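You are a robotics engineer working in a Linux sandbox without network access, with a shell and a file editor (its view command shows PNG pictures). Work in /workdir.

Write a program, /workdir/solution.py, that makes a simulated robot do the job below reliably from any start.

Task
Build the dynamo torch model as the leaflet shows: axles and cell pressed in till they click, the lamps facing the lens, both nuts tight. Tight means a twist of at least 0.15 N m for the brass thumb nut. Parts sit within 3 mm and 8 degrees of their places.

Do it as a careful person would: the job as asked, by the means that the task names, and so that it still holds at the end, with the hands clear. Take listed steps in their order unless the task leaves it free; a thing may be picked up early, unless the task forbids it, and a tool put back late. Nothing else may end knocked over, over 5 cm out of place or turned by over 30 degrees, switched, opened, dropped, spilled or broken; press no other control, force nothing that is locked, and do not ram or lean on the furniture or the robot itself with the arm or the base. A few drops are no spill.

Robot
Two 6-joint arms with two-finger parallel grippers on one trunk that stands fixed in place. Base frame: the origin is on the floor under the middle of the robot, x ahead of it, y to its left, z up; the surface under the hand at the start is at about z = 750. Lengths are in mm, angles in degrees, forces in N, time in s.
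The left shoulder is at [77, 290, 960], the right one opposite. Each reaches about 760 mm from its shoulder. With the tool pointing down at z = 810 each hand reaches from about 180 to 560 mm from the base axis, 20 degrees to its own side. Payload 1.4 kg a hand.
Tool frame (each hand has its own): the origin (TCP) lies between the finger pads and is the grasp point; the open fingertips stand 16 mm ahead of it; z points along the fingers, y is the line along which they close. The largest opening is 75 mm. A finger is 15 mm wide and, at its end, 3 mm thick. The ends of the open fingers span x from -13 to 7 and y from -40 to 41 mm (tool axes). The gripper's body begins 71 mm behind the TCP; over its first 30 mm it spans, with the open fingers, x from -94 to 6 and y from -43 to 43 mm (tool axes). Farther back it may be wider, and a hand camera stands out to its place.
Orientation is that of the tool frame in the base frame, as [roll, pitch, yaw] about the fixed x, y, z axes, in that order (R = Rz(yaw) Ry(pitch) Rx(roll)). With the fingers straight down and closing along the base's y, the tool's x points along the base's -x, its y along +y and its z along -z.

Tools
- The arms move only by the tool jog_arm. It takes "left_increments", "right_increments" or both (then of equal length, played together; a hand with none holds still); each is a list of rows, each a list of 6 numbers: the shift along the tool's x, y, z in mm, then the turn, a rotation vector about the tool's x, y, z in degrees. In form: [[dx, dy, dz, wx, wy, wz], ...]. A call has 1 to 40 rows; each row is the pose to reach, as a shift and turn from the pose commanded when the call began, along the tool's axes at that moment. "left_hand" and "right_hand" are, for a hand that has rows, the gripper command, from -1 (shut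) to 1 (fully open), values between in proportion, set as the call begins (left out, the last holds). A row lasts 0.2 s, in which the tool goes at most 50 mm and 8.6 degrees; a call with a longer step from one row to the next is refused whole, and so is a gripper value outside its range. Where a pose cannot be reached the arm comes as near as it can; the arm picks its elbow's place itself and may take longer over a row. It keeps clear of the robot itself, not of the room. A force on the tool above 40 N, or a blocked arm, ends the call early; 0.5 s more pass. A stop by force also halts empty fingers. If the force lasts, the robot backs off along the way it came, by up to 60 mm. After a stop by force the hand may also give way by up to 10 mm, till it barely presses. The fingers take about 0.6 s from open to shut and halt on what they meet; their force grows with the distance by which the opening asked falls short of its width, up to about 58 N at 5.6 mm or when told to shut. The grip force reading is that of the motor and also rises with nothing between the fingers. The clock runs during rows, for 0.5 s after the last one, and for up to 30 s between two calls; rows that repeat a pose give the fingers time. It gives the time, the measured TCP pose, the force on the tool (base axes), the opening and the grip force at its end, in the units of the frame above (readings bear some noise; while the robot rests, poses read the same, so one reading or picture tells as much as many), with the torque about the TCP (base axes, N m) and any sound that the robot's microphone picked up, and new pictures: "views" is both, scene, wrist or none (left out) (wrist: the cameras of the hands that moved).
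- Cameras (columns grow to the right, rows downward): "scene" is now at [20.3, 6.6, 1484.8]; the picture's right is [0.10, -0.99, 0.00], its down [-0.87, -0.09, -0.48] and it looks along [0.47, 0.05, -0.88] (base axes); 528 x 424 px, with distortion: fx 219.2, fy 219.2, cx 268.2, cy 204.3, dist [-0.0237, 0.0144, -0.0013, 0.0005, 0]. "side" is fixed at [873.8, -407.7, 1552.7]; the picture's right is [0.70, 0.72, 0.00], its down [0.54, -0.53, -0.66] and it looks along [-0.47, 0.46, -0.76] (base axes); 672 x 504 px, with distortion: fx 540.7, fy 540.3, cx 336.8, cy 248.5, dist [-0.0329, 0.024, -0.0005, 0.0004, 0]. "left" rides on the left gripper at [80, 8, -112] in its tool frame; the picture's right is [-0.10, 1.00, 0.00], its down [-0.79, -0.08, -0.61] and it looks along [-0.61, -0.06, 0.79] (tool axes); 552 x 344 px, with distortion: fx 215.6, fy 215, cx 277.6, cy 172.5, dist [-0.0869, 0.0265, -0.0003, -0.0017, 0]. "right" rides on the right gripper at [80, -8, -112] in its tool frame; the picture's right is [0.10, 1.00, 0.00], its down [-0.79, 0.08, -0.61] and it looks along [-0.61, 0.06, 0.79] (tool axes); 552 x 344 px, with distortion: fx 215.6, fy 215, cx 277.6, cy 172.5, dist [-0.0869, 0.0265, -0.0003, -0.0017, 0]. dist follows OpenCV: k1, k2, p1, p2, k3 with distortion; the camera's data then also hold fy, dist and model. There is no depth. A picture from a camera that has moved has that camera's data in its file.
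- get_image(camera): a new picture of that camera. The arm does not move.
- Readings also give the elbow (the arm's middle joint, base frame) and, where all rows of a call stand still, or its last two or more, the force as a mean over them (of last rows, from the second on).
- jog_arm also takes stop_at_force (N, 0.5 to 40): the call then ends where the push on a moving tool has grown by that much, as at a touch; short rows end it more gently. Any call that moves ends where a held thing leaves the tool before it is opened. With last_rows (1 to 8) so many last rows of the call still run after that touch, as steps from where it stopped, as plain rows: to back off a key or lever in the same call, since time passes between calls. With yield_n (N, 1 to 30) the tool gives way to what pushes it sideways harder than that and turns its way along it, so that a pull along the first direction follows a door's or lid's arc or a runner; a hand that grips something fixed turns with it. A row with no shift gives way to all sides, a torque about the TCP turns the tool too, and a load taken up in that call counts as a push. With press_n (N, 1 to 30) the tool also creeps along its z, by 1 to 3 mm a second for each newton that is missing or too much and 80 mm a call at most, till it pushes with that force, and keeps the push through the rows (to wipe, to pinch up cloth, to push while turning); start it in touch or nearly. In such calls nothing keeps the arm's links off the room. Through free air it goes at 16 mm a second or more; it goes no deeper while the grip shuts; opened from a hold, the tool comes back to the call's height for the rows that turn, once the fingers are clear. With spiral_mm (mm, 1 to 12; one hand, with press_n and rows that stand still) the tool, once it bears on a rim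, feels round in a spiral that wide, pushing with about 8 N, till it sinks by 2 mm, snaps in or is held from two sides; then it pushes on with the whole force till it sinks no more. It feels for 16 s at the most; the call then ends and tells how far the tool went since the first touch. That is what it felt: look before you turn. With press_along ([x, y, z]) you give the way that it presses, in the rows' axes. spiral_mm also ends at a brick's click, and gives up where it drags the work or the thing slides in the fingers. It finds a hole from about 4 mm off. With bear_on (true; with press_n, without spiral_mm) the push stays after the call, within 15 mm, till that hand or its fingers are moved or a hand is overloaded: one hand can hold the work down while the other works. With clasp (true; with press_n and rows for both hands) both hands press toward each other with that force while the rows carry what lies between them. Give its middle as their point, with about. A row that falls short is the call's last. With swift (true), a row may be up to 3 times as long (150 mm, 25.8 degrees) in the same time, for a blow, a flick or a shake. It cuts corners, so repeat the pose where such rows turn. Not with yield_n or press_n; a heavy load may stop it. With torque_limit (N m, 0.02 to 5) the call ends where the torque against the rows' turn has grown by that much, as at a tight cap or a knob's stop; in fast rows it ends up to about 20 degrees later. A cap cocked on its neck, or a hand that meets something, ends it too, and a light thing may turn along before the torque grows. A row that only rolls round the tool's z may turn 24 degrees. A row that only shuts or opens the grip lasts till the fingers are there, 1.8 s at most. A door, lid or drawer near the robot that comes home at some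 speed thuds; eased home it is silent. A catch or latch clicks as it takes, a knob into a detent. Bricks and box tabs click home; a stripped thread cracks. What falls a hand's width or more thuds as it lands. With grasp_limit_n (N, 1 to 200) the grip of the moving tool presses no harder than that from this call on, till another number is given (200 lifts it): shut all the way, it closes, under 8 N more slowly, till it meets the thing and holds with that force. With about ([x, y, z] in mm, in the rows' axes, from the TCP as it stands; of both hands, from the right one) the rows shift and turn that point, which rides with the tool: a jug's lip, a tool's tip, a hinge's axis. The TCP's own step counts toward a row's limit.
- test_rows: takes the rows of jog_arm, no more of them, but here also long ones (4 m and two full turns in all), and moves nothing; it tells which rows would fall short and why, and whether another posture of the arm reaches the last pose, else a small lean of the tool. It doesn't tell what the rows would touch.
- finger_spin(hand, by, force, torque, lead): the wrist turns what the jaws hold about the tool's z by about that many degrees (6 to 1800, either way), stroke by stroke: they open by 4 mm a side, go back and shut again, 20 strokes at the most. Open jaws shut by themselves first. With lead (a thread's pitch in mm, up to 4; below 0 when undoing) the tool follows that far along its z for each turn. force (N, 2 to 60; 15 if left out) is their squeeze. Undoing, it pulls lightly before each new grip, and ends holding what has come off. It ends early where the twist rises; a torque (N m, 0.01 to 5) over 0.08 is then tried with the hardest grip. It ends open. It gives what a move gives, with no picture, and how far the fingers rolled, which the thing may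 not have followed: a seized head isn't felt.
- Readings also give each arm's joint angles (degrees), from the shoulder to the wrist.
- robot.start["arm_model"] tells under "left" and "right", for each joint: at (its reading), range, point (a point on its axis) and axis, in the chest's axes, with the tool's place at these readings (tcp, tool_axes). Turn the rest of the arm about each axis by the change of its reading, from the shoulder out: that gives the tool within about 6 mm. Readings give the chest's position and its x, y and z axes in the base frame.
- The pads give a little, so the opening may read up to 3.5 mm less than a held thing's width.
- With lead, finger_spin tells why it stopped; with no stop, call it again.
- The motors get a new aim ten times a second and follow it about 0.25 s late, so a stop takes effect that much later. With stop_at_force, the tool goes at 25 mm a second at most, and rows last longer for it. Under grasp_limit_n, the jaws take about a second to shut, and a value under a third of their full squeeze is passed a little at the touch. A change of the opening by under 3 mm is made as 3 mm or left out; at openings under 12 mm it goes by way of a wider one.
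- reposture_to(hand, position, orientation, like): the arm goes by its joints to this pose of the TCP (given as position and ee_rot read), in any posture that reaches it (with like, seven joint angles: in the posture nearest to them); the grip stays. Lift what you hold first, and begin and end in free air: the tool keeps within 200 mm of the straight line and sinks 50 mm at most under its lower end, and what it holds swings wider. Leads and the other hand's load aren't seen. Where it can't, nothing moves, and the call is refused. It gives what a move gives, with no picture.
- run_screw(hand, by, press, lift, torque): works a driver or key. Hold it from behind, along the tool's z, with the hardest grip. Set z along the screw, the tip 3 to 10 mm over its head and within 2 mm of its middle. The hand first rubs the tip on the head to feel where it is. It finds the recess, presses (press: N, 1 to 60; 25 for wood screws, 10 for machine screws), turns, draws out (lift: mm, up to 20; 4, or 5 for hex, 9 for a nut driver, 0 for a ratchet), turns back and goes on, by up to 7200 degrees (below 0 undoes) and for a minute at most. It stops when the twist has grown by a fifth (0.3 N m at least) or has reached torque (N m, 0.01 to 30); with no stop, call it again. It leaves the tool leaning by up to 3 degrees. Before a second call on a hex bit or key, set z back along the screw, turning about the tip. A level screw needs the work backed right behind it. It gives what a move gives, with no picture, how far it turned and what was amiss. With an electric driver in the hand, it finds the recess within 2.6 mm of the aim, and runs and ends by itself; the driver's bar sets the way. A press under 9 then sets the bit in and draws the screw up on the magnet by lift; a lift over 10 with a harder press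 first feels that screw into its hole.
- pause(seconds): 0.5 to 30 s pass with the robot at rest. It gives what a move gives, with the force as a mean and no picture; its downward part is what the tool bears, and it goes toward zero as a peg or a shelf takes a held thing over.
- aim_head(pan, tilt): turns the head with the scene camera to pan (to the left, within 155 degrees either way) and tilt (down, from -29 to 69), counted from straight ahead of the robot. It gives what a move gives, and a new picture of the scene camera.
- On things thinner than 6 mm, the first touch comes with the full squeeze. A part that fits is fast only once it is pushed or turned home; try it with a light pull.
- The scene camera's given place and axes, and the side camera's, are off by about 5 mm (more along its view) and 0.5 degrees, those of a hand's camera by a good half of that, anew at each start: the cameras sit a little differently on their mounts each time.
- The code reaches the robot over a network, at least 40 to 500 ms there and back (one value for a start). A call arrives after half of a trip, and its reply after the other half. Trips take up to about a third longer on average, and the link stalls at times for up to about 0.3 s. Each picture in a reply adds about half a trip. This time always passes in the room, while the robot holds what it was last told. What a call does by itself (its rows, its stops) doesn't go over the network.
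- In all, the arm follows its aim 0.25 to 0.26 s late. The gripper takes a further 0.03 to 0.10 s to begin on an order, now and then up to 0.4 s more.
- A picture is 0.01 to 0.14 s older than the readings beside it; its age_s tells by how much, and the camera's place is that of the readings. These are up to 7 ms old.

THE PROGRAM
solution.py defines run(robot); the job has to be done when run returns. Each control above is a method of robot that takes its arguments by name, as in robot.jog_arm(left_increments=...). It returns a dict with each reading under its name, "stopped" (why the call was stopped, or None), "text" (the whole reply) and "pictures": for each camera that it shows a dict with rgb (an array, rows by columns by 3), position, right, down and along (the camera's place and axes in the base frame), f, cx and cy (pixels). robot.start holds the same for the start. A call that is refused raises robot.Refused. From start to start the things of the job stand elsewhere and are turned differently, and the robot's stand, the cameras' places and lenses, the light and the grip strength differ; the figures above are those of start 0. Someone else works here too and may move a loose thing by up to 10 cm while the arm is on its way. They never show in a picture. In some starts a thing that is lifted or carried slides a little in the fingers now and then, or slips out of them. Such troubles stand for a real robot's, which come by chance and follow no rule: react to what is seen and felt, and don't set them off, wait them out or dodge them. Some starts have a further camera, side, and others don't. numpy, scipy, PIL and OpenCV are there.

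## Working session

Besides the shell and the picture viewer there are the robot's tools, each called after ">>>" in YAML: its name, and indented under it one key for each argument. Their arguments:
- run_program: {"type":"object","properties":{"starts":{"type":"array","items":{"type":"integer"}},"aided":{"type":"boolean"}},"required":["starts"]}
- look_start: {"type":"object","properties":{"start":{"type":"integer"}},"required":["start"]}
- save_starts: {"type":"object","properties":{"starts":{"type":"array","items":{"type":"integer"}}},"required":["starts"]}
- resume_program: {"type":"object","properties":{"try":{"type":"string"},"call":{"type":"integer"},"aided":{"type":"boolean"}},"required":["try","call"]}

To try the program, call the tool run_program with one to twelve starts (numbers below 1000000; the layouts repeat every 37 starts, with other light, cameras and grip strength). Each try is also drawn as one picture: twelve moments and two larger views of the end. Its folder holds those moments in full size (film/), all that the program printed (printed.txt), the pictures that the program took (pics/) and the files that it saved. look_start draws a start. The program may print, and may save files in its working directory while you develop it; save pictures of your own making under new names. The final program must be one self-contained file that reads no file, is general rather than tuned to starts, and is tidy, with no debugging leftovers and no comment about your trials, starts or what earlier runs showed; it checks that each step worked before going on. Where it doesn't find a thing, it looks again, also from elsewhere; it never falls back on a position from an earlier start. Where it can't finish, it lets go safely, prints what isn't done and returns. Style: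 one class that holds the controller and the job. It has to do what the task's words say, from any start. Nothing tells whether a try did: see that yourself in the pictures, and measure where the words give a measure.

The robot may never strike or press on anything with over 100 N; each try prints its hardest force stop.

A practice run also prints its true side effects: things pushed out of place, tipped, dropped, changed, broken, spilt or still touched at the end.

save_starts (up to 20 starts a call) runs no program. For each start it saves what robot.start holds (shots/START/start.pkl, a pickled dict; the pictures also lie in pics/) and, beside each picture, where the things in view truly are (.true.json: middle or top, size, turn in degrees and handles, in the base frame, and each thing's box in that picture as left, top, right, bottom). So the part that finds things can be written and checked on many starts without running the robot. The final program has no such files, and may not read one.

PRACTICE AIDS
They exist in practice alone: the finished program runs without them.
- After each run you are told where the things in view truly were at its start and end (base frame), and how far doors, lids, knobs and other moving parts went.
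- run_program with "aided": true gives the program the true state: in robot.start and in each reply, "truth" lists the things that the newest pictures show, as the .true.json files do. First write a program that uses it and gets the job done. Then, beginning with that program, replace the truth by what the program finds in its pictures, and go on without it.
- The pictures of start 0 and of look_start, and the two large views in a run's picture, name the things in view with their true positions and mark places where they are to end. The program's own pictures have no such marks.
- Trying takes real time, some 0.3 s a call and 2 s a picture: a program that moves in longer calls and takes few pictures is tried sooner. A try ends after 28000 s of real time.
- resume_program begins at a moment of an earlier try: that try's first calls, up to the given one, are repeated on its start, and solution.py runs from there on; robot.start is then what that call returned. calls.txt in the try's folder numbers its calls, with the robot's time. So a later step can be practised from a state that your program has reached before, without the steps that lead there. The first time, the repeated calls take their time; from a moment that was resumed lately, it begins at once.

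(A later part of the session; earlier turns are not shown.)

```bash
cd /workdir && cat src/g_parts.py src/g_plan.py
```

```text
# ---------------------------------------------------------------- finding parts

LEVELS = (5, 11, 19, 33)
GROUNDS = (TABLE, BOARD[0], CASE[0], CASE[1])


def tint(colours):
    """A colour's hue and saturation, whatever its brightness."""
    logs = np.log(np.asarray(colours, np.float32) + 15)
    return logs[..., ::2] - logs[..., 1:2]


def board_gain(views, board, case):
    """The gains that make a camera show the board in its standard colour."""
    grid = carry(board, make_grid((0, 0), (150, 360), 8))
    bare = (np.abs(carry(inverse(case), grid)[..., :2]) > (170, 95)).any(-1)
    seen = []
    for view in views:
        pixels = project(view, grid)
        shown = in_sight(view, pixels) & bare
        if shown.sum() > 50:
            seen.append(np.percentile(sample(view, pixels)[shown] / view.gain, 75, axis=0))
    return (COLOURS["board"] / np.median(seen, axis=0)).astype(np.float32)


def strangeness(view, solids):
    """At every other pixel: how unlike the bare ground it is (0 to 1), or NaN where a known thing covers it."""
    rows, columns = view.rgb.shape[:2]
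    pixels = np.stack(np.meshgrid(np.arange(0.5, columns, 2), np.arange(0.5, rows, 2)), -1)
    _, which, normal = cast(solids, view.pose[:3, 3], rays_of(view, pixels.reshape(-1, 2)))
    ground = np.array([COLOURS[solid.colour] for solid, _ in solids], np.float32)[which]
    bare = (normal[:, 2] > 0.9) & np.array([any(solid is g for g in GROUNDS) for solid, _ in solids])[which]
    ground, bare = ground.reshape(pixels.shape[:2] + (3,)), bare.reshape(pixels.shape[:2])
    colours = sample(view, pixels)
    light = np.log((colours.sum(-1) + 30) / (ground.sum(-1) + 30))
    grain = cv2.morphologyEx(light, cv2.MORPH_GRADIENT, np.ones((3, 3), np.uint8))
    hue = length(tint(colours) - tint(ground)) - np.maximum(0.08, 0.4 * length(tint(ground)))
    strange = np.maximum.reduce([hue / 0.12, (-light - 0.6) / 0.5, np.minimum((grain - 0.08) / 0.2, 0.8)])
    bare = cv2.erode((bare & in_sight(view, pixels, 0)).astype(np.uint8), np.ones((3, 3), np.uint8)) > 0
    return np.where(bare, np.clip(strange, 0, 1), np.nan).astype(np.float32)


def evidence(views, solids, grid):
    """For points at several levels over a grid: how much all pictures agree on a thing there, and its colour."""
    points = np.concatenate([grid + Z * level for level in LEVELS])
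    total, seen, colour = 0, 0.3, 0
    for view in views:
        pixels = project(view, points)
        strange = cv2.remap(strangeness(view, solids), (pixels / 2 - 0.25).astype(np.float32), None, cv2.INTER_NEAREST,
                            borderValue=np.nan)
        weight = np.isfinite(strange) * np.minimum(280 / length(points - view.pose[:3, 3]), 1) ** 3
        strange = weight * np.nan_to_num(strange)
        total, seen, colour = total + strange, seen + weight, colour + strange[..., None] * sample(view, pixels)
    shape = (len(LEVELS),) + grid.shape[:2]
    return (total / seen).reshape(shape), (colour / (total[..., None] + 1e-6)).reshape(shape + (3,))


def likeness(colours, name):
    """How much colours are like a named one (0 to 1)."""
    wanted = np.array(COLOURS["silver" if name == "steel" else name], np.float32)
    vivid = length(tint(wanted))
    hue = length(tint(colours) - tint(wanted)) / (0.15 + 0.35 * vivid + 0.1 * (name == "black"))
    light = np.log((colours.sum(-1) + 60) / (wanted.sum() + 60)) / (0.4 if name == "black" else 0.8)
    return np.exp(-(hue ** 2 + (np.maximum(light, 0) if name == "black" else light) ** 2) / 2)


def likely_places(kind, strange, colour, grid, count):
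    """The places on a grid that look most like a kind of part; long streaks are edges and shadows."""
    cell = length(grid[1, 0, :2] - grid[0, 0, :2])
    merit = (strange ** 2 * likeness(colour, kind.colour)).max(0).astype(np.float32)
    streak, smooth = int((2 * kind.radius + 25) / cell), cv2.GaussianBlur(merit, None, 0.8)
    merit = smooth - np.maximum(*(cv2.morphologyEx(smooth, cv2.MORPH_OPEN, np.ones(size, np.uint8))
                                  for size in ((1, streak), (streak, 1))))
    merit = cv2.GaussianBlur(merit, None, min(0.4 * kind.radius, 0.5 * kind.radius ** 0.8 + 2) / cell)
    places = []
    for _ in range(count):
        best = np.unravel_index(merit.argmax(), merit.shape)
        if merit[best] > 0.004:
            places.append(grid[best])
        merit[length(grid[..., :2] - grid[best][:2]) < 0.7 * kind.radius + 10] = 0
    return places


def settled(kind, axes, middles, ground):
    """The poses in which a part with these axes touches the ground, with its middle over each place."""
    offsets = (kind.points - kind.middle) @ axes.T
    points = middles[:, None] * (1, 1, 0) + offsets
    lift = (height_at(ground, points) - points[..., 2]).max(1)
    return frames(middles * (1, 1, 0) + lift[:, None] * Z - axes @ kind.middle, axes)


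def attitudes(kind, place, ground):
    """The ways in which a part could rest at a place: flat, or leaning from the edge of what it lies on."""
    ring = np.c_[arc(0.8 * kind.radius, 0, 345, 24), np.zeros(24)]
    slope = height_at(ground, place + ring) @ ring / length(ring).sum()
    leans = [np.eye(3)]
    if 0.6 < length(slope) < 6 and kind.radius < 50:
        leans += [turn(np.cross(unit(slope), Z) * angle) for angle in (18, 34)]
    for axes in kind.attitudes:
        period = 180 if len(kind.twins + kind.lookalikes) > 2 else 360
        for yaw in [0] if kind.round and abs(axes[2, 2]) > 0.9 else np.arange(0, period, 15 if kind.radius < 50 else 7.5):
            for lean in leans[:3 if kind.round and abs(axes[2, 2]) > 0.9 else 2]:
                yield lean @ turn(Z * yaw) @ axes


def colour_match(views, kind, pose, around):
    """How much the pictures show a part's own colours where it should be (0 to 1)."""
    own, match, count = placed(kind.shape, pose), 0.0, 1e-6
    points = carry(pose, kind.middle + (kind.points - kind.middle) * 0.85)[::1 + len(kind.points) // 80]
    for view in views:
        eye, pixels = view.pose[:3, 3], project(view, points)
        which = cast(own + list(around) + view.solids, eye, unit(points - eye))[1]
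        colours = sample(view, pixels[None])[0]
        for number, (solid, _) in enumerate(own):
            shown = (which == number) & in_sight(view, pixels)
            match += 0.7 * shown.sum() if solid.colour == "steel" else likeness(colours[shown], solid.colour).sum()
            count += shown.sum()
    return match / count


def tooth_match(views, kind, pose):
    """How clearly the pictures show a pinion's smooth face and the teeth along its axis (-1 to 1)."""
    ring, radius = np.c_[arc(1, 0, 355, 72), np.zeros(72)], kind.holds[0].width / 2
    rings = np.array([r * ring + share * kind.height * Z for r, share in ((7, 0), (7, 1), (radius, 0.3), (radius, 0.7))])
    rough, smooth = 0.3, 0.3
    for view in views:
        pixels, eye = project(view, carry(pose, rings)), unit(carry(inverse(pose), view.pose[:3, 3]) - kind.middle)
        light = np.log(sample(view, pixels).sum(-1) + 45)
        round_about, side = np.abs(light - np.roll(light, 2, 1)), (ring @ eye > 0.3) & in_sight(view, pixels[2:]).all(0)
        rough += round_about[2:, side].sum() / 2
        smooth += np.abs(light[2] - light[3])[side].sum()
        if abs(eye[2]) > 0.4 and in_sight(view, pixels[:2]).all():
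            face = round_about[int(eye[2] > 0)]
            rough, smooth = rough + 0.04 * len(face) * abs(eye[2]), smooth + face.sum() * abs(eye[2])
    return (rough - smooth) / (rough + smooth)


def nearest_views(views, point, count):
    """The closest pictures of a point, from directions that differ."""
    around = point + 18 * np.array([X, -X, Y, -Y])
    left = [view for view in views if in_sight(view, project(view, around)).sum() >= 3
            and angle_between(point - view.pose[:3, 3], view.pose[:3, 2]) < 48
            and not blocked(STAND, np.eye(4), view.pose[None, :3, 3], point[None], 3).any()]
    chosen = []
    while left and len(chosen) < count:
        def merit(view):
            sight = view.pose[:3, 3] - point
            return 3 * min([angle_between(sight, v.pose[:3, 3] - point) for v in chosen] + [30]) - length(sight)
        chosen.append(left.pop(int(np.argmax([merit(view) for view in left]))))
    return chosen


def near(solids, point, reach):
    """The solids that come within reach of a point."""
    def distance(solid, pose):
        local = carry(inverse(pose), point)
        return length(local - np.clip(local, solid.low, solid.high))

    return [item for item in solids if distance(*item) < reach]


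def mark_evidence(views, kind, pose, around):
    """How surely the pictures show a part's marks where they should be (above 0), or their absence (below 0)."""
    total = 0.0
    for view in views:
        eye = view.pose[:3, 3]
        for mark in kind.marks:
            points = carry(pose, mark.points)
            sight, pixels = points - eye, project(view, points)
            facing = -unit(sight.mean(0)) @ pose[:3, :3] @ mark.normal
            if facing < 0.25 or not in_sight(view, pixels).all():
                continue
            if (cast(around, eye, unit(sight))[0] < length(sight) - 1).mean() < 0.1:
                contrast = np.sqrt((np.abs(mark.weights @ np.log(sample(view, pixels[None])[0] + 15)) ** 2).mean())
                weight = min(1, 2.5 * (facing - 0.2)) * min(1, 240 / length(sight[0])) ** 3
                total += weight * np.clip(1.5 * (contrast / mark.contrast - 1), -1, 1)
    return total


def refine(views, kind, pose, around, spread=(4, 4, 2, 8, 8, 10), spans=(4, 3, 2, 2)):
    """Fits a part to the pictures and rates the fit; good pictures of the right part give a merit of about 1."""
    middle = frame(kind.middle)
    fit = fit_shape(views, rebased(kind.shape, inverse(middle)), pose @ middle, spread, around, spans)
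    if kind.round:
        fit.pose = fit.pose @ flat(0, 0, 0, turn_of(inverse(fit.pose) @ pose)[2])
    fit.pose = fit.pose @ inverse(middle)
    match = colour_match(views, kind, fit.pose, around)
    fit.merit = (fit.share + 2 * fit.weakest) / 2.8 / kind.clarity * min(1, match / 0.55)
    fit.merit *= min(1, fit.count / (10 + 10 * min(len(views), 3)))
    if kind.toothed:
        fit.merit *= min(0.9 + 0.9 * tooth_match(views, kind, fit.pose), 1.15)
    return fit


def rested(kind, pose, ground):
    """The pose in which a part would lie flat on the ground, if it is near to one."""
    up, middle = pose[2, :3], carry(pose, kind.middle)
    ups = np.array([side * axes[2] for axes in kind.attitudes for side in (1, -1)[:len(kind.twins + kind.lookalikes) - 1]])
    if kind.round:
        ups = np.c_[length(ups[:, :2])[:, None] * unit(up[:2]), ups[:, 2]]
    tilts = np.cross(ups @ pose[:3, :3].T, Z)
    best = np.argmax(ups @ up)
    level = settled(kind, turn(unit(tilts[best]) * angle_between(ups[best], up)) @ pose[:3, :3], middle[None], ground)[0]
    floating = carry(level, kind.points)[:, 2].min() - height_at(ground, middle) > 1
    if angle_between(ups[best], up) < 14 and abs(carry(level, kind.middle)[2] - middle[2]) < 4.5 and not floating:
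        return level


def measure(views, kind, pose, around, ground):
    """The fit of a part, lying flat if the pictures allow it, and the way round that its marks show."""
    fit = refine(views, kind, pose, around, spans=(4, 3, 2, 2) if kind.radius < 50 else (6, 4, 3, 2, 2))
    level = rested(kind, fit.pose, ground)
    flat_fit = level is not None and refine(views, kind, level, around, (3, 3, 0.4, 0.01, 0.01, 8), (3, 2, 2))
    if flat_fit and (flat_fit.merit > 0.78 * fit.merit or length(gap(level, fit.pose)[3:]) < 3):
        fit = flat_fit
    fit.level = fit is flat_fit
    ways = sorted(((mark_evidence(views, kind, fit.pose @ other, around) + 0.2 * (fit.pose @ other)[2, 2], k)
                   for k, other in enumerate(kind.lookalikes)), reverse=True)
    fit.pose, fit.lead = fit.pose @ kind.lookalikes[ways[0][1]], ways[0][0] - ways[1][0] if kind.marks else np.inf
    return fit


def recognise(views, kind, place, solids, ground):
    """The best fit of a part that rests near a place."""
    views, around = nearest_views(views, place + 10 * Z, 3), near(solids, place, kind.radius + 90)
    middles, guesses = place + make_grid((0, 0), [7 + 0.4 * kind.radius] * 2, 2 + kind.radius / 25).reshape(-1, 3), []
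    for axes in attitudes(kind, place, ground):
        poses = settled(kind, axes, middles, ground)
        pose = poses[len(poses) // 2]
        scores = scan(views, kind.shape, pose, poses[:, :3, 3] - pose[:3, 3], around, 1.2 + kind.radius / 25)
        pose = poses[scores.argmax()]
        guesses.append((scores.max() + (0.4 * tooth_match(views, kind, pose) if kind.toothed else 0), pose))
    guesses.sort(key=lambda guess: -guess[0])
    return max((measure(views, kind, pose, around, ground) for _, pose in guesses[:4]), key=lambda fit: fit.merit)


# ---------------------------------------------------------------- planning grips

HANDS = ("left", "right")
SPINS = frames(np.zeros(3), spin(Z, np.arange(0, 360, 15)))
JAW_ROOM = 10.0


def spaced(low, high, spacing):
    return np.linspace(low, high, 1 + int(np.ceil((high - low) / spacing)))


def inside_finger(points, margin):
    """Which points of the tool's frame lie within the outline of a finger's face."""
    far = np.interp(points[..., 2], FINGER_FACE[5:0:-1, 1], FINGER_FACE[5:0:-1, 0])
    return (points[..., 2] < FINGERTIP + margin) & (points[..., 0] < 7 + margin) & (points[..., 0] > far - 1.4 * margin)


def grips_of(kind):
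    """All sound ways to pinch a kind of part: the tool's poses in its frame, with their widths and merits."""
    if kind.grips is None:
        found = [grips_on(kind, hold, side) for hold in kind.holds for side in ((0,) if kind.round else (0, 180))]
        kind.grips = Record(**{key: np.concatenate([vars(f)[key] for f in found]) for key in vars(found[0])})
    return kind.grips


def grips_on(kind, hold, side):
    def inner(low, high, spacing):
        inset = min(0.3 * (high - low), 5)
        return spaced(low + inset, high - inset, spacing)

    pitch, roll, x, z, depth = (values.ravel() for values in np.meshgrid(
        np.arange(-180, 180, 7.5), (0, -6, 6, -12, 12) if kind is COVER else 0, inner(*hold.across, 15),
        inner(*hold.heights, 8), (-1, 1, 3, 5.5, 9)))
    axes = turn(Z * side) @ spin(Y, pitch) @ spin(X, roll) @ DOWN
    poses = frames(np.c_[x, 0 * x, z] + axes[:, :, 2] * (depth - FINGERTIP)[:, None], axes)
    face = np.stack(np.meshgrid(spaced(*hold.across, 2), 0, spaced(*hold.heights, 1)), -1).reshape(-1, 3)
    face = face[::1 + len(face) // 300]
    local = (face - poses[:, None, :3, 3]) @ axes
    patch = (np.abs(local[..., 0]) < 6.5) & (local[..., 2] < FINGERTIP - 1) & (local[..., 2] > -12)
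    count = np.maximum(patch.sum(1), 1)
    middle = patch @ face / count[:, None]
    extent = np.sqrt(12 * (patch * length(face - middle[:, None]) ** 2).sum(1) / count)
    arm = length((middle - carry(inverse(hold.pose), kind.middle * (not kind.bore)))[:, :2])
    poses = hold.pose @ poses
    local = (kind.points - poses[:, None, :3, 3]) @ poses[:, :3, :3]
    aside = np.abs(local[..., 1]) - hold.width / 2
    clash = (inside_finger(local, 1.5) & (aside > 1.5) & (aside < 22 + JAW_ROOM)) | (local[..., 2] < -55)
    keep = (extent > 3.5) & ~clash.any(1)
    merit = np.minimum(extent, 16) / 10 + np.minimum(depth, 5) / 15 - arm / 60 - np.abs(roll) / 12
    return Record(poses=poses[keep], widths=np.full(keep.sum(), hold.width), merits=merit[keep])


def variants_of(kind, pose):
    """All poses that look the same as this one."""
    poses = pose @ np.array(kind.twins)
    if kind.round:
        level = heading(pose[2, :2]) if abs(pose[2, 2]) < 0.99 else 0.0
        poses = (pose @ flat(0, 0, 0, level) @ SPINS[:, None] @ np.array(kind.twins)).reshape(-1, 4, 4)
    return poses


def rate_grips(arm, maps, kind, variants, lift, care, daring):
    """The merit of each grip on each variant of a part's pose; -inf where it is out of reach or has no room.

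    care weighs how upright the hand should be; daring is how many millimetres of its margin may be given up.
    """
    grips = grips_of(kind)
    downward = -variants[:, 2, :3] @ grips.poses[:, :3, 2].T
    slanted = np.abs(variants[:, 2, :3] @ grips.poses[:, :3, 1].T)
    which, grip = np.nonzero((downward > 0.2) & (slanted < 0.26))
    tools = variants[which] @ grips.poses[grip]
    room = joint_room(arm.chain, arm.errors, tools)
    room[room > 2] = np.minimum(room[room > 2], joint_room(arm.chain, arm.errors, shifted(tools[room > 2], lift * Z)))
    clear = np.full(len(tools), -np.inf)
    for width in np.unique(grips.widths):
        chosen = (room > 2) & (grips.widths[grip] == width)
        if chosen.any():
            hand = hand_points(width + JAW_ROOM, swept=JAW_ROOM)
            clear[chosen] = clearance(maps, arm.chain, tools[chosen], hand, TIGHT) + daring
    pitch = np.degrees(np.arccos(np.clip(downward[which, grip], -1, 1)))
    grazing = np.clip(0.75 - tools[:, 2, :3] @ unit(arm.mount[:3, 3]), 0, 0.6)
    merit = (np.minimum(room, 16) / 10 + np.minimum(clear, 4) / 6 - care * (pitch / 50) ** 2 - 3 * slanted[which, grip]
             - 2 * grazing)
    merits = np.full(downward.shape, -np.inf)
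    merits[which, grip] = np.where(clear > 0, merit, -np.inf)
    return merits


def link(kind, start, end):
    """The best single move of a part between two rated poses: its hand, its grip and the poses that go with them."""
    merits = start.merits + grips_of(kind).merits + end.merits
    best = np.unravel_index(merits.argmax(), merits.shape)
    return Record(merit=merits[best], hand=HANDS[best[0]], index=best[1], start=start.variants[start.choices[best]],
                  end=end.variants[end.choices[best]])


def risk(merit):
    return 1.3 + np.exp((3.7 - merit) / 1.5)


def safest_way(kind, start, rests, seat, direct):
    """The least total risk from a start to a seat, and the resting places on the way; direct is the merit of none."""
    table = np.array([stop.merits.ravel() for stop in (start, *rests, seat)], np.float32)
    risks = risk(np.array([(table + row + np.tile(grips_of(kind).merits, 2)).max(1) for row in table]))
    risks[0, -1] = risks[-1, 0] = risk(direct)
    totals, before = dijkstra(np.minimum(risks, 1e6), indices=0, return_predecessors=True)
    way, stop = [], before[-1]
    while stop > 0:
        way, stop = [rests[stop - 1]] + way, before[stop]
    return totals[-1], way


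def longest_run(flags):
    """The first index and the length of the longest run of true values round a ring."""
    edges = np.flatnonzero(np.diff(np.r_[0, flags, flags, 0].astype(int)))
    firsts, counts = np.r_[edges[::2], 0], np.r_[edges[1::2] - edges[::2], 0]
    return firsts[counts.argmax()], counts.max()
```

```bash
cd /workdir && cat src/h_robot.py
```

```text
# ---------------------------------------------------------------- the controller and the job

ON_LEVEL = (10, 10, 0.01, 0.01, 0.01, 3)
SURE, DOUBTFUL = 0.8, 0.45
UP_WAY, SIDE_WAYS, ROUND_WAY = np.array([(0, 0, 1, 0, 0, 0), (1, 1, 0, 1, 1, 1), (0, 0, 0, 0, 0, 1)], float)
GUESSES = np.random.default_rng(1).normal(size=(900, 6)) * np.linspace(0.5, 1.8, 900)[:, None] * (1, 1, 1, 1, 1, 0.6)
HUB_POSTURE = np.array([0.0, 5.0, 100.0, 60.0, 90.0, 0.0])
TIGHT_TWIST, AIMED_TWIST = 0.22, 0.33


class Setback(Exception):
    """A step did not work out; it may be tried again."""


class TorchBuilder:
    """Calibrates both arms on the case, finds the parts and fits them in the leaflet's order."""

    def __init__(self, robot):
        self.robot, self.reply = robot, robot.start
        self.arms = {hand: self.make_arm(hand) for hand in HANDS}
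        self.case = self.board = self.maps = self.sky = None
        self.clicked, self.case_lost, self.setbacks, self.dice = False, False, 0, np.random.default_rng(0)
        self.steps, self.parts = [make_step(*entry) for entry in LEAFLET], []

    def make_arm(self, hand):
        read = self.read(hand)
        return Record(chain=make_chain(self.robot.start, hand), errors=USUAL_ERRORS, slack=0.0, part=None,
                      strain=np.zeros(6),
                      mount=inverse(read) @ make_view(self.robot.start["pictures"][hand]).pose,
                      side=1 if hand == "left" else -1, doubt=45.0, gain=np.ones(3, np.float32))

    # ------------------------------------------------------------ readings

    def read(self, hand):
        axes = Rotation.from_euler("xyz", self.reply[hand + "_ee_rot"], degrees=True).as_matrix()
        return frame(self.reply[hand + "_position"], axes)

    def angles(self, hand):
        return backward(self.arms[hand].chain, self.read(hand))

    def tool(self, hand):
        """The tool's true pose."""
        arm = self.arms[hand]
        return true_tool(arm.chain, arm.errors, self.angles(hand), arm.slack)

    def opening(self, hand):
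        return self.reply[hand + "_gripper_width"]

    def look(self, hand):
        """A new picture of a wrist camera, with its true pose."""
        arm = self.arms[hand]
        self.reply = {**self.reply, **self.robot.get_image(camera=hand)}
        view, tool = make_view(self.reply["pictures"][hand]), self.tool(hand)
        view.pose, view.gain = tool @ nudge(arm.mount, arm.errors[MOUNT]), arm.gain
        view.hidden = hand_mask(view, tool, self.opening(hand) + 3 * (arm.part is not None))
        view.solids = [] if arm.part is None else placed(arm.part.kind.shape, tool @ arm.part.grip)
        return view

    # ------------------------------------------------------------ the room

    def solids(self, without=None):
        """All that is known to be on the table."""
        found = placed(BOARD, self.board) + placed(CASE, self.case)
        for part in self.parts:
            if part is not without and part.pose is not None and part.hand is None:
                found += placed(part.kind.shape, part.pose)
        return found

    def furniture(self):
        foot = foot_of(np.mean([arm.errors for arm in self.arms.values()], 0))
        return placed(CLUTTER, self.board) + placed([STAND], foot)

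    def map_room(self, without=None):
        """Maps the height of things, and how high the hands must travel: what is missing could stand anywhere."""
        solids = self.solids(without) + self.furniture() + placed(COLUMNS, np.eye(4))
        self.maps = self.sky = height_map(solids)
        if self.missing() or self.case_lost:
            self.sky = height_map(solids + placed([BLANKET], shifted(self.board, 40 * self.case_lost * Z)))

    # ------------------------------------------------------------ moving

    def send(self, hand, aims, **options):
        """One call that leads the tool through read poses, counted from where it stands."""
        arm, before = self.arms[hand], self.angles(hand)[0]
        steps = inverse(self.read(hand)) @ np.array(aims)
        rows = np.c_[steps[:, :3, 3], turn_of(steps)]
        self.reply = self.robot.jog_arm(**{hand + "_increments": rows.round(3).tolist()}, **options)
        self.clicked |= any(sound in self.reply["text"] for sound in ("snap", "click"))
        arm.strain = (arm.strain + gap(aims[-1], self.read(hand))) * (not self.reply["stopped"])
        swings, after = backward(arm.chain, np.array(aims))[:, 0], self.angles(hand)[0]
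        for swing in np.diff(np.r_[before, swings[np.abs(swings - swings[-1]) > 0.5], after]):
            arm.slack = np.clip(arm.slack + swing / USUAL_ERRORS[PLAY], -1, 1)
        part = arm.part
        if part is not None and self.opening(hand) < part.width - 4:
            part.pose, part.hand, part.last, arm.part = None, None, self.tool(hand)[:3, 3], None
            raise Setback(f"the {part.kind.name} slipped out of the fingers")
        if self.reply["stopped"] and not options.keys() & {"torque_limit", "spiral_mm"}:
            raise Setback(f"the {hand} arm was stopped: {self.reply['stopped']}")

    def follow(self, hand, path, stride=30.0, **options):
        """Moves through a dense path of motor angles, in rows of even length."""
        chain, path = self.arms[hand].chain, np.vstack([self.angles(hand), path])
        poses = forward(chain, path)[0]
        turns = length(turn_of(poses[1:, :3, :3] @ poses[:-1, :3, :3].transpose(0, 2, 1)))
        far = np.cumsum(np.maximum(length(np.diff(poses[:, :3, 3], axis=0)) / stride, turns / 7.5))
        marks = np.linspace(0, far[-1], int(far[-1]) + 2)[1:]
        aims = forward(chain, np.stack([np.interp(marks, np.r_[0, far], column) for column in path.T], 1))[0]
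        for rows in np.array_split(aims, 1 + len(aims) // 39):
            self.send(hand, [*rows, rows[-1]], **options)
            if self.reply["stopped"]:
                break
            if length(gap(rows[-1], self.read(hand))[:3]) > 18:
                raise Setback(f"the {hand} arm fell short")

    def set_jaws(self, hand, opening):
        self.send(hand, [self.read(hand)], **{hand + "_hand": float(np.clip(opening / 37.5 - 1, -1, 1))})

    def motors_for(self, hand, poses):
        """The motor angles for true poses close by."""
        arm = self.arms[hand]
        here = motor_angles(arm.chain, arm.errors, self.tool(hand))
        return self.angles(hand) + motor_angles(arm.chain, arm.errors, np.array(poses)) - here

    def glide(self, hand, goal, stride=10.0, **options):
        """Goes straight to a true pose close by."""
        start = self.tool(hand)
        path = [nudge(start, share * gap(goal, start)) for share in np.linspace(0, 1, 7)[1:]]
        self.follow(hand, self.motors_for(hand, path), stride, **options)

    def load_points(self, hand):
        part = self.arms[hand].part
        return () if part is None else carry(part.grip, part.kind.points)

    def route(self, hand, goal):
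        """A path of motor angles to a true pose that rises just enough to clear everything, if there is one."""
        arm, start, groups = self.arms[hand], self.tool(hand), hand_points(self.opening(hand), self.load_points(hand))

        def headroom(angles):
            return clearance(self.sky, arm.chain, true_tool(arm.chain, arm.errors, angles), groups, ROOMY) - arm.doubt

        def exits(pose):
            """The ways straight up from a pose that end in free room, or else the highest one."""
            poses = shifted(pose, np.arange(0, 200, 5.0)[:, None] * Z)
            reachable = np.cumprod(np.r_[True, joint_room(arm.chain, arm.errors, poses[1:]) > 0.5]).sum()
            angles = motor_angles(arm.chain, arm.errors, poses[:reachable])
            room = headroom(angles)
            free = np.flatnonzero(room > 7)[::4]
            return [(angles[:k + 1], room[k]) for k in (free if len(free) else [room.argmax()])]

        def line(*corners):
            return np.vstack([np.linspace(a, b, 2 + int(np.abs(b - a).max() / 1.5)) for a, b in zip(corners, corners[1:])])

        pairs = sorted(((up, down) for up in exits(start) for down in exits(goal)), key=lambda p: len(p[0][0]) + len(p[1][0]))
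        for detour in (False, True):
            for (up, first), (down, last) in pairs:
                hubs = [np.r_[end[-1][0], HUB_POSTURE[1:]] for end in (up, down)]
                for between in ([(hubs[0] + hubs[1]) / 2], hubs) if detour else ([],):
                    across = line(up[-1], *between, down[-1])
                    if headroom(across).min() > max(min(7, first, last) - 1, -6 - arm.doubt):
                        return np.vstack([up, across, down[::-1]])

    def travel(self, hand, goal):
        """Goes to a true pose, over everything on the table."""
        path = self.route(hand, goal)
        if path is None:
            raise Setback(f"no free way for the {hand} arm")
        self.follow(hand, path)
        self.arms[hand].strain = np.zeros(6)

    def visit(self, hand, poses):
        """Goes to the first of some poses that has a free way to it; returns its index."""
        for index, pose in enumerate(poses[:12]):
            path = self.route(hand, pose)
            if path is not None:
                self.follow(hand, path)
                return index

    def rise(self, hand, height, up=Z):
        """Goes straight up, as far as the joints allow."""
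        arm = self.arms[hand]
        poses = shifted(self.tool(hand), np.linspace(0, height, 9)[1:, None] * up)
        reachable = np.cumprod(joint_room(arm.chain, arm.errors, poses) > 0.5).sum()
        self.glide(hand, poses[max(reachable - 1, 0)])

    def ease(self, hand, lift=0.0):
        """Takes back the commands that the tool could not follow, so that it bears on nothing."""
        step = lift * np.r_[Z, 0, 0, 0] - self.arms[hand].strain
        count = 1 + int(length(step / (10, 10, 10, 4, 4, 4)))
        self.send(hand, [nudge(self.read(hand), step * (k + 1) / count) for k in range(count)])

    def move_by(self, hand, step, rows=1):
        """Nudges the tool in one call; what it bears on keeps it from getting there."""
        step = np.r_[step, 0, 0, 0][:6]
        rows = max(rows, 1 + int(length(step / (25, 25, 25, 5, 5, 5))))
        poses = [nudge(self.tool(hand), share * step) for share in np.arange(1, rows + 1) / rows]
        self.send(hand, forward(self.arms[hand].chain, self.motors_for(hand, poses))[0])

    def settle(self, hand, goal, aside=0.8, upward=1.0, tries=9):
        """Corrects the soft arm's aim till the fingertips, and what they hold, rest where they should."""
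        points = np.vstack([hand_points(30)[0], np.reshape(self.load_points(hand), (-1, 3))])
        for count in range(tries):
            miss = carry(goal, points) - carry(self.tool(hand), points)
            if length(miss / (aside, aside, upward)).max() < 1.2 + count / 8:
                break
            self.move_by(hand, gap(goal, self.tool(hand)))
        self.note("settle", miss=gap(goal, self.tool(hand)), count=count)

    def park_pose(self, hand):
        side = self.arms[hand].side
        return frame((290, 500 * side, 1000), turn(Z * 40 * side) @ DOWN)

    def viewpoints(self, hand, target, distance):
        """Free and reachable tool poses from which the wrist camera sees a point ahead of the fingers."""
        arm = self.arms[hand]
        slants = (11, 21) if arm.part is None else (2, 10)
        yaw, pitch, roll, slant = (values.ravel() for values in np.meshgrid(
            np.arange(-120, 121, 15), np.arange(-25, 51, 12.5), (-30, -15, 0, 15, 30), slants))
        axes = spin(Z, yaw + heading(target - arm.chain.points[0])) @ spin(Y, -pitch) @ spin(X, roll) @ DOWN
        poses = frames(target - (axes @ (arm.mount[:3, 3] + distance * spin(Y, -slant) @ Z)[..., None])[..., 0], axes)
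        poses = poses[joint_room(arm.chain, arm.errors, poses) > 5]
        groups = hand_points(self.opening(hand), self.load_points(hand))
        return poses[clearance(self.sky, arm.chain, poses, groups, ROOMY) > 8 + arm.doubt]

    # ------------------------------------------------------------ getting to know the scene

    def overview(self):
        """Finds the case and the board with the head camera."""
        for pan, tilt in ((10, 62), (25, 55), (-10, 55)):
            view = make_view(self.robot.aim_head(pan=pan, tilt=tilt)["pictures"]["scene"])
            case = find_case([view], (), ON_LEVEL)
            board = find_board(view, placed(CASE, case.pose) + placed([STAND], np.eye(4)))
            self.note("overview", view=view, case=case, board=board)
            if min(case.share, board.share) > 0.25:
                return case.pose, board.pose
        raise Setback("the case was not found")

    def calibrate(self, hand):
        """Learns an arm's errors from pictures of the case, taken in postures that differ as much as they can."""
        arm, sightings, visited = self.arms[hand], [], []
        for number in range(14):
            target = carry(self.case, ((0, -70, 70)[number % 3], 10, FLOOR))
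            poses = self.viewpoints(hand, target, (310, 270, 230)[min(number // 3, 2)])
            eyes = unit(poses[:, :3] @ arm.mount[:, 3] - target)
            poses = poses[eyes[:, 2] > (0.85 if number < 2 else 0.65)]
            angles = motor_angles(arm.chain, arm.errors, poses)
            if visited:
                novelty = length((angles[:, None] - visited) * (1.5, 1.5, 1.5, 1, 1.3, 0.5)).min(1)
                merit = np.minimum(novelty, 25 + 10 * number) - 0.05 * length(angles - visited[-1])
            else:
                merit = -poses[:, 2, 2]
            self.visit(hand, poses[np.argsort(-merit)])
            visited.append(self.angles(hand))
            view, around, spread = self.look(hand), placed(BOARD[:1], self.board), (15, 15, 15, 4, 4, 4)
            fit = fit_shape([view], CASE, self.case, spread, around, (10, 8, 6, 4, 3, 2, 2))
            if fit.share < 0.6:
                fit = max(fit, find_case([view], around, spread), key=lambda f: f.share)
            self.note("calibrate", view=view, fit=fit)
            if fit.share > 0.5:
                sightings.append(Record(angles=visited[-1], slack=arm.slack, seen=inverse(view.pose) @ fit.pose,
                                        place=self.case, view=view))
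                arm.errors = fit_errors(arm.chain, arm.errors, arm.mount, sightings)
                arm.doubt = max(0, 40 - 8 * len(sightings))
        self.note("calibrated", hand=hand, sightings=sightings)
        if len(sightings) < 9 or np.median(length(sighting_misses(arm.chain, arm.errors, arm.mount, sightings))) > 1.5:
            raise Setback(f"the {hand} arm could not be calibrated")
        views = [sighting.view for sighting in sightings]
        for view, sighting in zip(views, sightings):
            tool = true_tool(arm.chain, arm.errors, sighting.angles, sighting.slack)
            view.pose = tool @ nudge(arm.mount, arm.errors[MOUNT])
        arm.gain = board_gain(views, self.board, self.case)
        for view in views:
            view.gain = arm.gain
        return views

    def look_at(self, hand, target, distance, earlier=(), faces=None, around=()):
        """A picture of a point, from a direction that adds to the earlier pictures and shows one of the faces."""
        arm = self.arms[hand]
        poses = self.viewpoints(hand, target, distance)
        eyes = poses[:, :3] @ arm.mount[:, 3]
        free = ~blocked(*self.furniture()[-1], eyes, target[None], 12)[:, 0]
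        if not free.any():
            return None
        poses, sights = poses[free], unit(eyes[free] - target)
        moves = np.abs(motor_angles(arm.chain, arm.errors, poses) - self.angles(hand)).max(1)
        merit = -0.5 * np.abs(np.degrees(np.arccos(sights[:, 2])) - 35) - 0.1 * moves
        merit -= 40 * np.isfinite(cast(around, target, sights)[0])
        if earlier:
            known = unit(np.array([view.pose[:3, 3] for view in earlier]) - target)
            merit += np.minimum(np.degrees(np.arccos(np.clip(sights @ known.T, -1, 1))).min(1), 50)
        if faces is not None:
            merit += 60 * np.minimum(np.abs(sights @ faces), 0.7)
        merit += self.dice.normal(size=len(merit)) * min(self.setbacks, 3) * 3
        return None if self.visit(hand, poses[np.argsort(-merit)]) is None else self.look(hand)

    def survey(self, hand, spots):
        """Pictures that show each of the spots from several directions, as far as the arm can."""
        arm, views, targets = self.arms[hand], [self.look(hand)], []
        for spot in spots:
            if not targets or length(np.array(targets) - spot).min() > 100:
                targets.append(spot)
        poses = np.vstack([self.viewpoints(hand, target, 250)[::2] for target in targets])
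        angles, cameras = motor_angles(arm.chain, arm.errors, poses), poses @ arm.mount
        sights = spots - cameras[:, None, :3, 3]
        local, lens = sights @ cameras[:, :3, :3], Record(**{**vars(views[0]), "pose": np.eye(4)})
        worth = (in_sight(lens, project(lens, local), 25) & (unit(local)[..., 2] > 0.72) & (unit(sights)[..., 2] < -0.65)
                 & ~blocked(*self.furniture()[-1], cameras[:, :3, 3], spots, 8)) * np.minimum(270 / length(sights), 1) ** 3
        need, sights = np.where(worth.sum(0) > 0, 3.0, 0), unit(sights)
        while len(poses) and len(views) < 20:
            gain = np.minimum(worth, need) @ need
            effort = 1 + np.abs(angles - self.angles(hand)).max(1) / 200 + self.dice.random(len(gain)) * self.setbacks / 4
            order = np.argsort(-gain / effort)
            reached = self.visit(hand, poses[order]) if gain[order[0]] > 2 + len(spots) / 30 else None
            if reached is None:
                break
            best = order[reached]
            views.append(self.look(hand))
            need = np.maximum(need - worth[best], 0)
            worth = worth * np.where(worth[best] > 0.3, np.minimum(length(sights - sights[best]) / 0.5, 1), 1)
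        return views

    def spots(self, hand):
        """Places where a part could lie, on a hand's side of the table."""
        grid = carry(self.board, make_grid((15, 8), (210, 437), 35).reshape(-1, 3))
        grid = grid[(carry(inverse(self.board), grid)[:, 1] * self.arms[hand].side > -20)]
        return np.c_[grid[:, :2], height_at(self.ground(), grid) + 8]

    def get_bearings(self):
        """Calibrates both arms while the case stands still, and returns pictures of the whole board."""
        for hand, arm in self.arms.items():
            self.follow(hand, np.linspace(self.angles(hand), backward(arm.chain, self.park_pose(hand)), 40))
        self.case, self.board = self.overview()
        self.parts = [Record(kind=step.kind, pose=None, last=None, step=None, hand=None, grip=None, way=None,
                             width=0.0, checked=True, level=True, certain=True, failures=0, stations=[]) for step in self.steps]
        self.map_room()
        views = []
        for hand in HANDS:
            views += self.calibrate(hand) + self.survey(hand, self.spots(hand))
            self.travel(hand, self.park_pose(hand))
        if length(gap(self.overview()[0], self.case)) > 2:
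            raise Setback("the case was moved")
        self.board = fit_shape(views[::2], BOARD, self.board, ON_LEVEL, placed(CASE, self.case)).pose
        return views
```

```bash
cd /workdir && cat src/i_stock.py src/k_main.py src/z_note.py
```

```text
    # ------------------------------------------------------------ finding the parts

    def ground(self):
        """The height of what loose parts can lie on."""
        return height_map(placed(BOARD[:1], self.board) + placed(CASE[:2], self.case))

    def around(self, part, reach=90):
        return near(self.solids(part), carry(part.pose, part.kind.middle), part.kind.radius + reach)

    def missing(self, kind=None):
        return [part for part in self.parts if part.pose is None and (kind is None or part.kind is kind)]

    def nearer_hand(self, point):
        """The hand that reaches a point more easily; the other one gets out of its way."""
        hand = min(HANDS, key=lambda h: length(self.arms[h].chain.points[0] - point))
        self.make_way(hand)
        return hand

    def make_way(self, hand):
        """Parks the other arm."""
        for other in HANDS:
            if other != hand and length(gap(self.park_pose(other), self.tool(other))[:3]) > 30:
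                self.travel(other, self.park_pose(other))

    def take_stock(self, views):
        """Finds the missing parts: first those that wait in holders, then the loose ones."""
        for kind, holder in HOLDERS:
            pose = self.board @ holder
            middle = carry(pose, kind.middle)
            if self.missing(kind) and not any(part.pose is not None and length(gap(part.pose, pose)[:2]) < 10
                                              for part in self.parts):
                fit = refine(nearest_views(views, middle, 4), kind, pose, near(self.solids(), middle, kind.radius + 90),
                             (2, 2, 0.3, 1, 1, 1))
                self.note("holder", kind=kind, fit=fit, pose=pose)
                if fit.merit > DOUBTFUL:
                    self.missing(kind)[0].pose = fit.pose
        self.map_room()
        self.locate(views)
        self.map_room()

    def locate(self, views):
        """Looks for the missing parts in the pictures, and takes a closer look at what is in doubt."""
        ground, furniture = self.ground(), self.furniture()
        grid = carry(self.board, make_grid((15, 8), (219, 450), 3))
        grid[..., 2] = height_at(ground, grid)
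        strange, colour = evidence(views, self.solids() + furniture + placed([TABLE], self.board), grid)
        strange *= height_at(height_map(furniture[:-1]), grid) <= TABLE_TOP
        for kind in SEARCH_ORDER:
            for part in self.missing(kind):
                taken = height_map([solid for other in self.parts if other.pose is not None and other.hand is None
                                    for solid in placed(other.kind.shape, other.pose)])
                fits = []
                for place in likely_places(kind, strange * (height_at(taken, grid, 9) <= TABLE_TOP), colour, grid, 6):
                    fits.append(recognise(views, kind, place, self.solids(), ground))
                    if fits[-1].merit > SURE:
                        break
                fits.sort(key=lambda fit: -fit.merit)
                self.note("found", kind=kind, fits=fits)
                for fit in fits[:3]:
                    if 0.2 < fit.merit <= SURE:
                        fit = self.inspect(kind, fit.pose)
                    if fit.merit > DOUBTFUL:
                        self.adopt(part, fit, fit.level and fit.lead > 1)
                        break

    def adopt(self, part, fit, checked):
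        part.pose, part.level, part.certain, part.checked = fit.pose, fit.level, fit.lead > 0.7, checked

    def close_ups(self, hand, kind, pose, around, count, earlier=()):
        """More pictures of a part from close by and from different sides."""
        views, faces = list(earlier), pose[:3, :3] @ kind.marks[0].normal if kind.marks else None
        for _ in range(count):
            for distance in (195, 230, 270, 320):
                view = self.look_at(hand, carry(pose, kind.middle), distance, views, faces, around)
                if view is not None:
                    views.append(view)
                    break
        return views

    def inspect(self, kind, pose, part=None):
        """The fit of a part in close pictures."""
        middle, ground = carry(pose, kind.middle), self.ground()
        around = near(self.solids(part), middle, kind.radius + 90)
        views = self.close_ups(self.nearer_hand(middle), kind, pose, around, 3)
        fit = measure(views, kind, pose, around, ground)
        if fit.merit < SURE:
            place = np.r_[middle[:2], height_at(ground, middle)]
            fit = max(fit, recognise(views, kind, place, around, ground), key=lambda f: f.merit)
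        if fit.merit > DOUBTFUL and fit.lead < 1:
            views = self.close_ups(self.nearer_hand(middle), kind, fit.pose, around, 3, views)
            fit = measure(views, kind, fit.pose, around, ground)
        self.note("inspected", kind=kind, fit=fit, views=views, around=around)
        return fit

    def lose(self, part):
        part.pose, part.last = None, carry(part.pose, part.kind.middle)
        self.map_room()

    def update_stock(self, kind):
        """Makes sure where all parts of a kind are: looks closely, then round the last known place, then everywhere."""
        for wide in (False, True, None):
            for part in self.parts:
                if part.kind is kind and part.pose is not None and not part.checked:
                    fit = self.inspect(kind, part.pose, part)
                    self.adopt(part, fit, True)
                    if fit.merit < DOUBTFUL:
                        self.lose(part)
            self.map_room()
            lost, views = [part.last for part in self.missing(kind) if part.last is not None], []
            if not self.missing(kind):
                return
            for hand in HANDS if wide else ():
                self.make_way(hand)
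                views += self.survey(hand, self.spots(hand))
            for place in lost if wide is False else ():
                spots = np.vstack([self.spots(hand) for hand in HANDS])
                views += self.survey(self.nearer_hand(place), spots[length((spots - place)[:, :2]) < 125])
            if views:
                self.take_stock(views)
        raise Setback(f"the {kind.name} was not found")

    def move_case(self, pose):
        for part in self.parts:
            if part.step is not None:
                part.pose = pose @ inverse(self.case) @ part.pose
        self.case = pose

    def check_case(self, view, spans=(6, 4, 3, 2, 2)):
        """Corrects the case's pose by one picture."""
        level = flat(*self.case[:2, 3], BOARD_TOP, heading(self.case[:, 0]))
        shape = CASE + [solid for part in self.parts if part.step is not None
                        for solid in rebased(part.kind.shape, inverse(self.case) @ part.pose)]
        fit = fit_shape([view], shape, level, (spans[0], spans[0], 1, 0.2, 0.2, 2), placed(BOARD, self.board), spans)
        self.note("case", fit=fit, view=view, shape=shape, change=gap(fit.pose, self.case))
        self.case_lost = fit.share < 0.35
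        if self.case_lost:
            raise Setback("the case is no longer where it was")
        self.move_case(fit.pose)

    def find_case_again(self):
        """Finds the case with the head camera, and then more exactly with a hand's."""
        self.map_room()
        for hand in HANDS:
            self.travel(hand, self.park_pose(hand))
        pose = self.overview()[0]
        self.move_case(pose @ flat(0, 0, 0, 180) @ frame((0, -24.8, 0)) if pose[:3, 0] @ self.case[:3, 0] < 0 else pose)
        self.map_room()
        middle = carry(self.case, FLOOR * Z)
        view = self.look_at(self.nearer_hand(middle), middle, 290)
        if view is None:
            raise Setback("the case is out of sight")
        self.check_case(view, (12, 8, 6, 4, 3, 2, 2))
        self.map_room()

    # ------------------------------------------------------------ the job

    def prepare(self):
        self.take_stock(self.get_bearings())

    def fit_part(self, step):
        """Does one step of the leaflet, from whatever state an earlier try has left."""
        if self.case_lost:
            self.find_case_again()
        for _ in range(4):
            if step.part is None:
                if not any(arm.part for arm in self.arms.values()):
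                    self.update_stock(step.kind)
                way = self.plan(step)
                if way.part.hand is None:
                    self.pick(way)
                if way.seats:
                    self.insert(way, step)
                else:
                    self.set_down(way)
        if step.part is None:
            raise Setback(f"the {step.kind.name} did not get to its seat")
        self.check_seated(step)
        if step.kind is NUT:
            self.tighten(step)
        step.done = True

    def draw_back(self):
        """Takes the hands clear of whatever they touch."""
        for hand, arm in self.arms.items():
            if self.tool(hand)[2, 3] < 900:
                self.ease(hand)
                if arm.part is None:
                    self.set_jaws(hand, max(self.opening(hand) + 4, 16))
                self.rise(hand, 30)
        if self.case is not None:
            self.map_room()

    def persist(self, action, *arguments):
        """Tries an action again and again, in ever more varied ways; tells whether it worked."""
        for self.setbacks in range(14):
            try:
                if self.setbacks:
                    self.draw_back()
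                action(*arguments)
                return True
            except (Setback, self.robot.Refused) as trouble:
                print(f"Setback: {trouble}")
                self.note("setback", trouble=trouble)
        return False

    def clear_hands(self):
        """Sets down what is still held and parks both arms."""
        for hand, arm in self.arms.items():
            if arm.part is not None:
                self.set_down(self.way_out(arm.part))
        for hand in HANDS if self.case is not None else ():
            self.travel(hand, self.park_pose(hand))

    def way_out(self, part):
        """The best move that sets a held part down anywhere."""
        poses, start = [self.resting_place(part.kind) for _ in range(40)], self.held(part)
        ways = [link(part.kind, start, self.rate(part.kind, pose, 40)) for pose in poses if pose is not None]
        way = max(ways, key=lambda way: way.merit, default=None)
        if way is None or way.merit == -np.inf:
            raise Setback(f"no room to set the {part.kind.name} down")
        way.part = part
        return way

    def build(self):
        if self.persist(self.prepare):
            for step in self.steps:
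                if not self.persist(self.fit_part, step):
                    break
        self.persist(self.clear_hands)
        undone = [step.kind.name for step in self.steps if not step.done]
        print("Not done: " + ", ".join(undone) if undone else "The torch is built.")

    def note(self, what, **facts):
        pass
```

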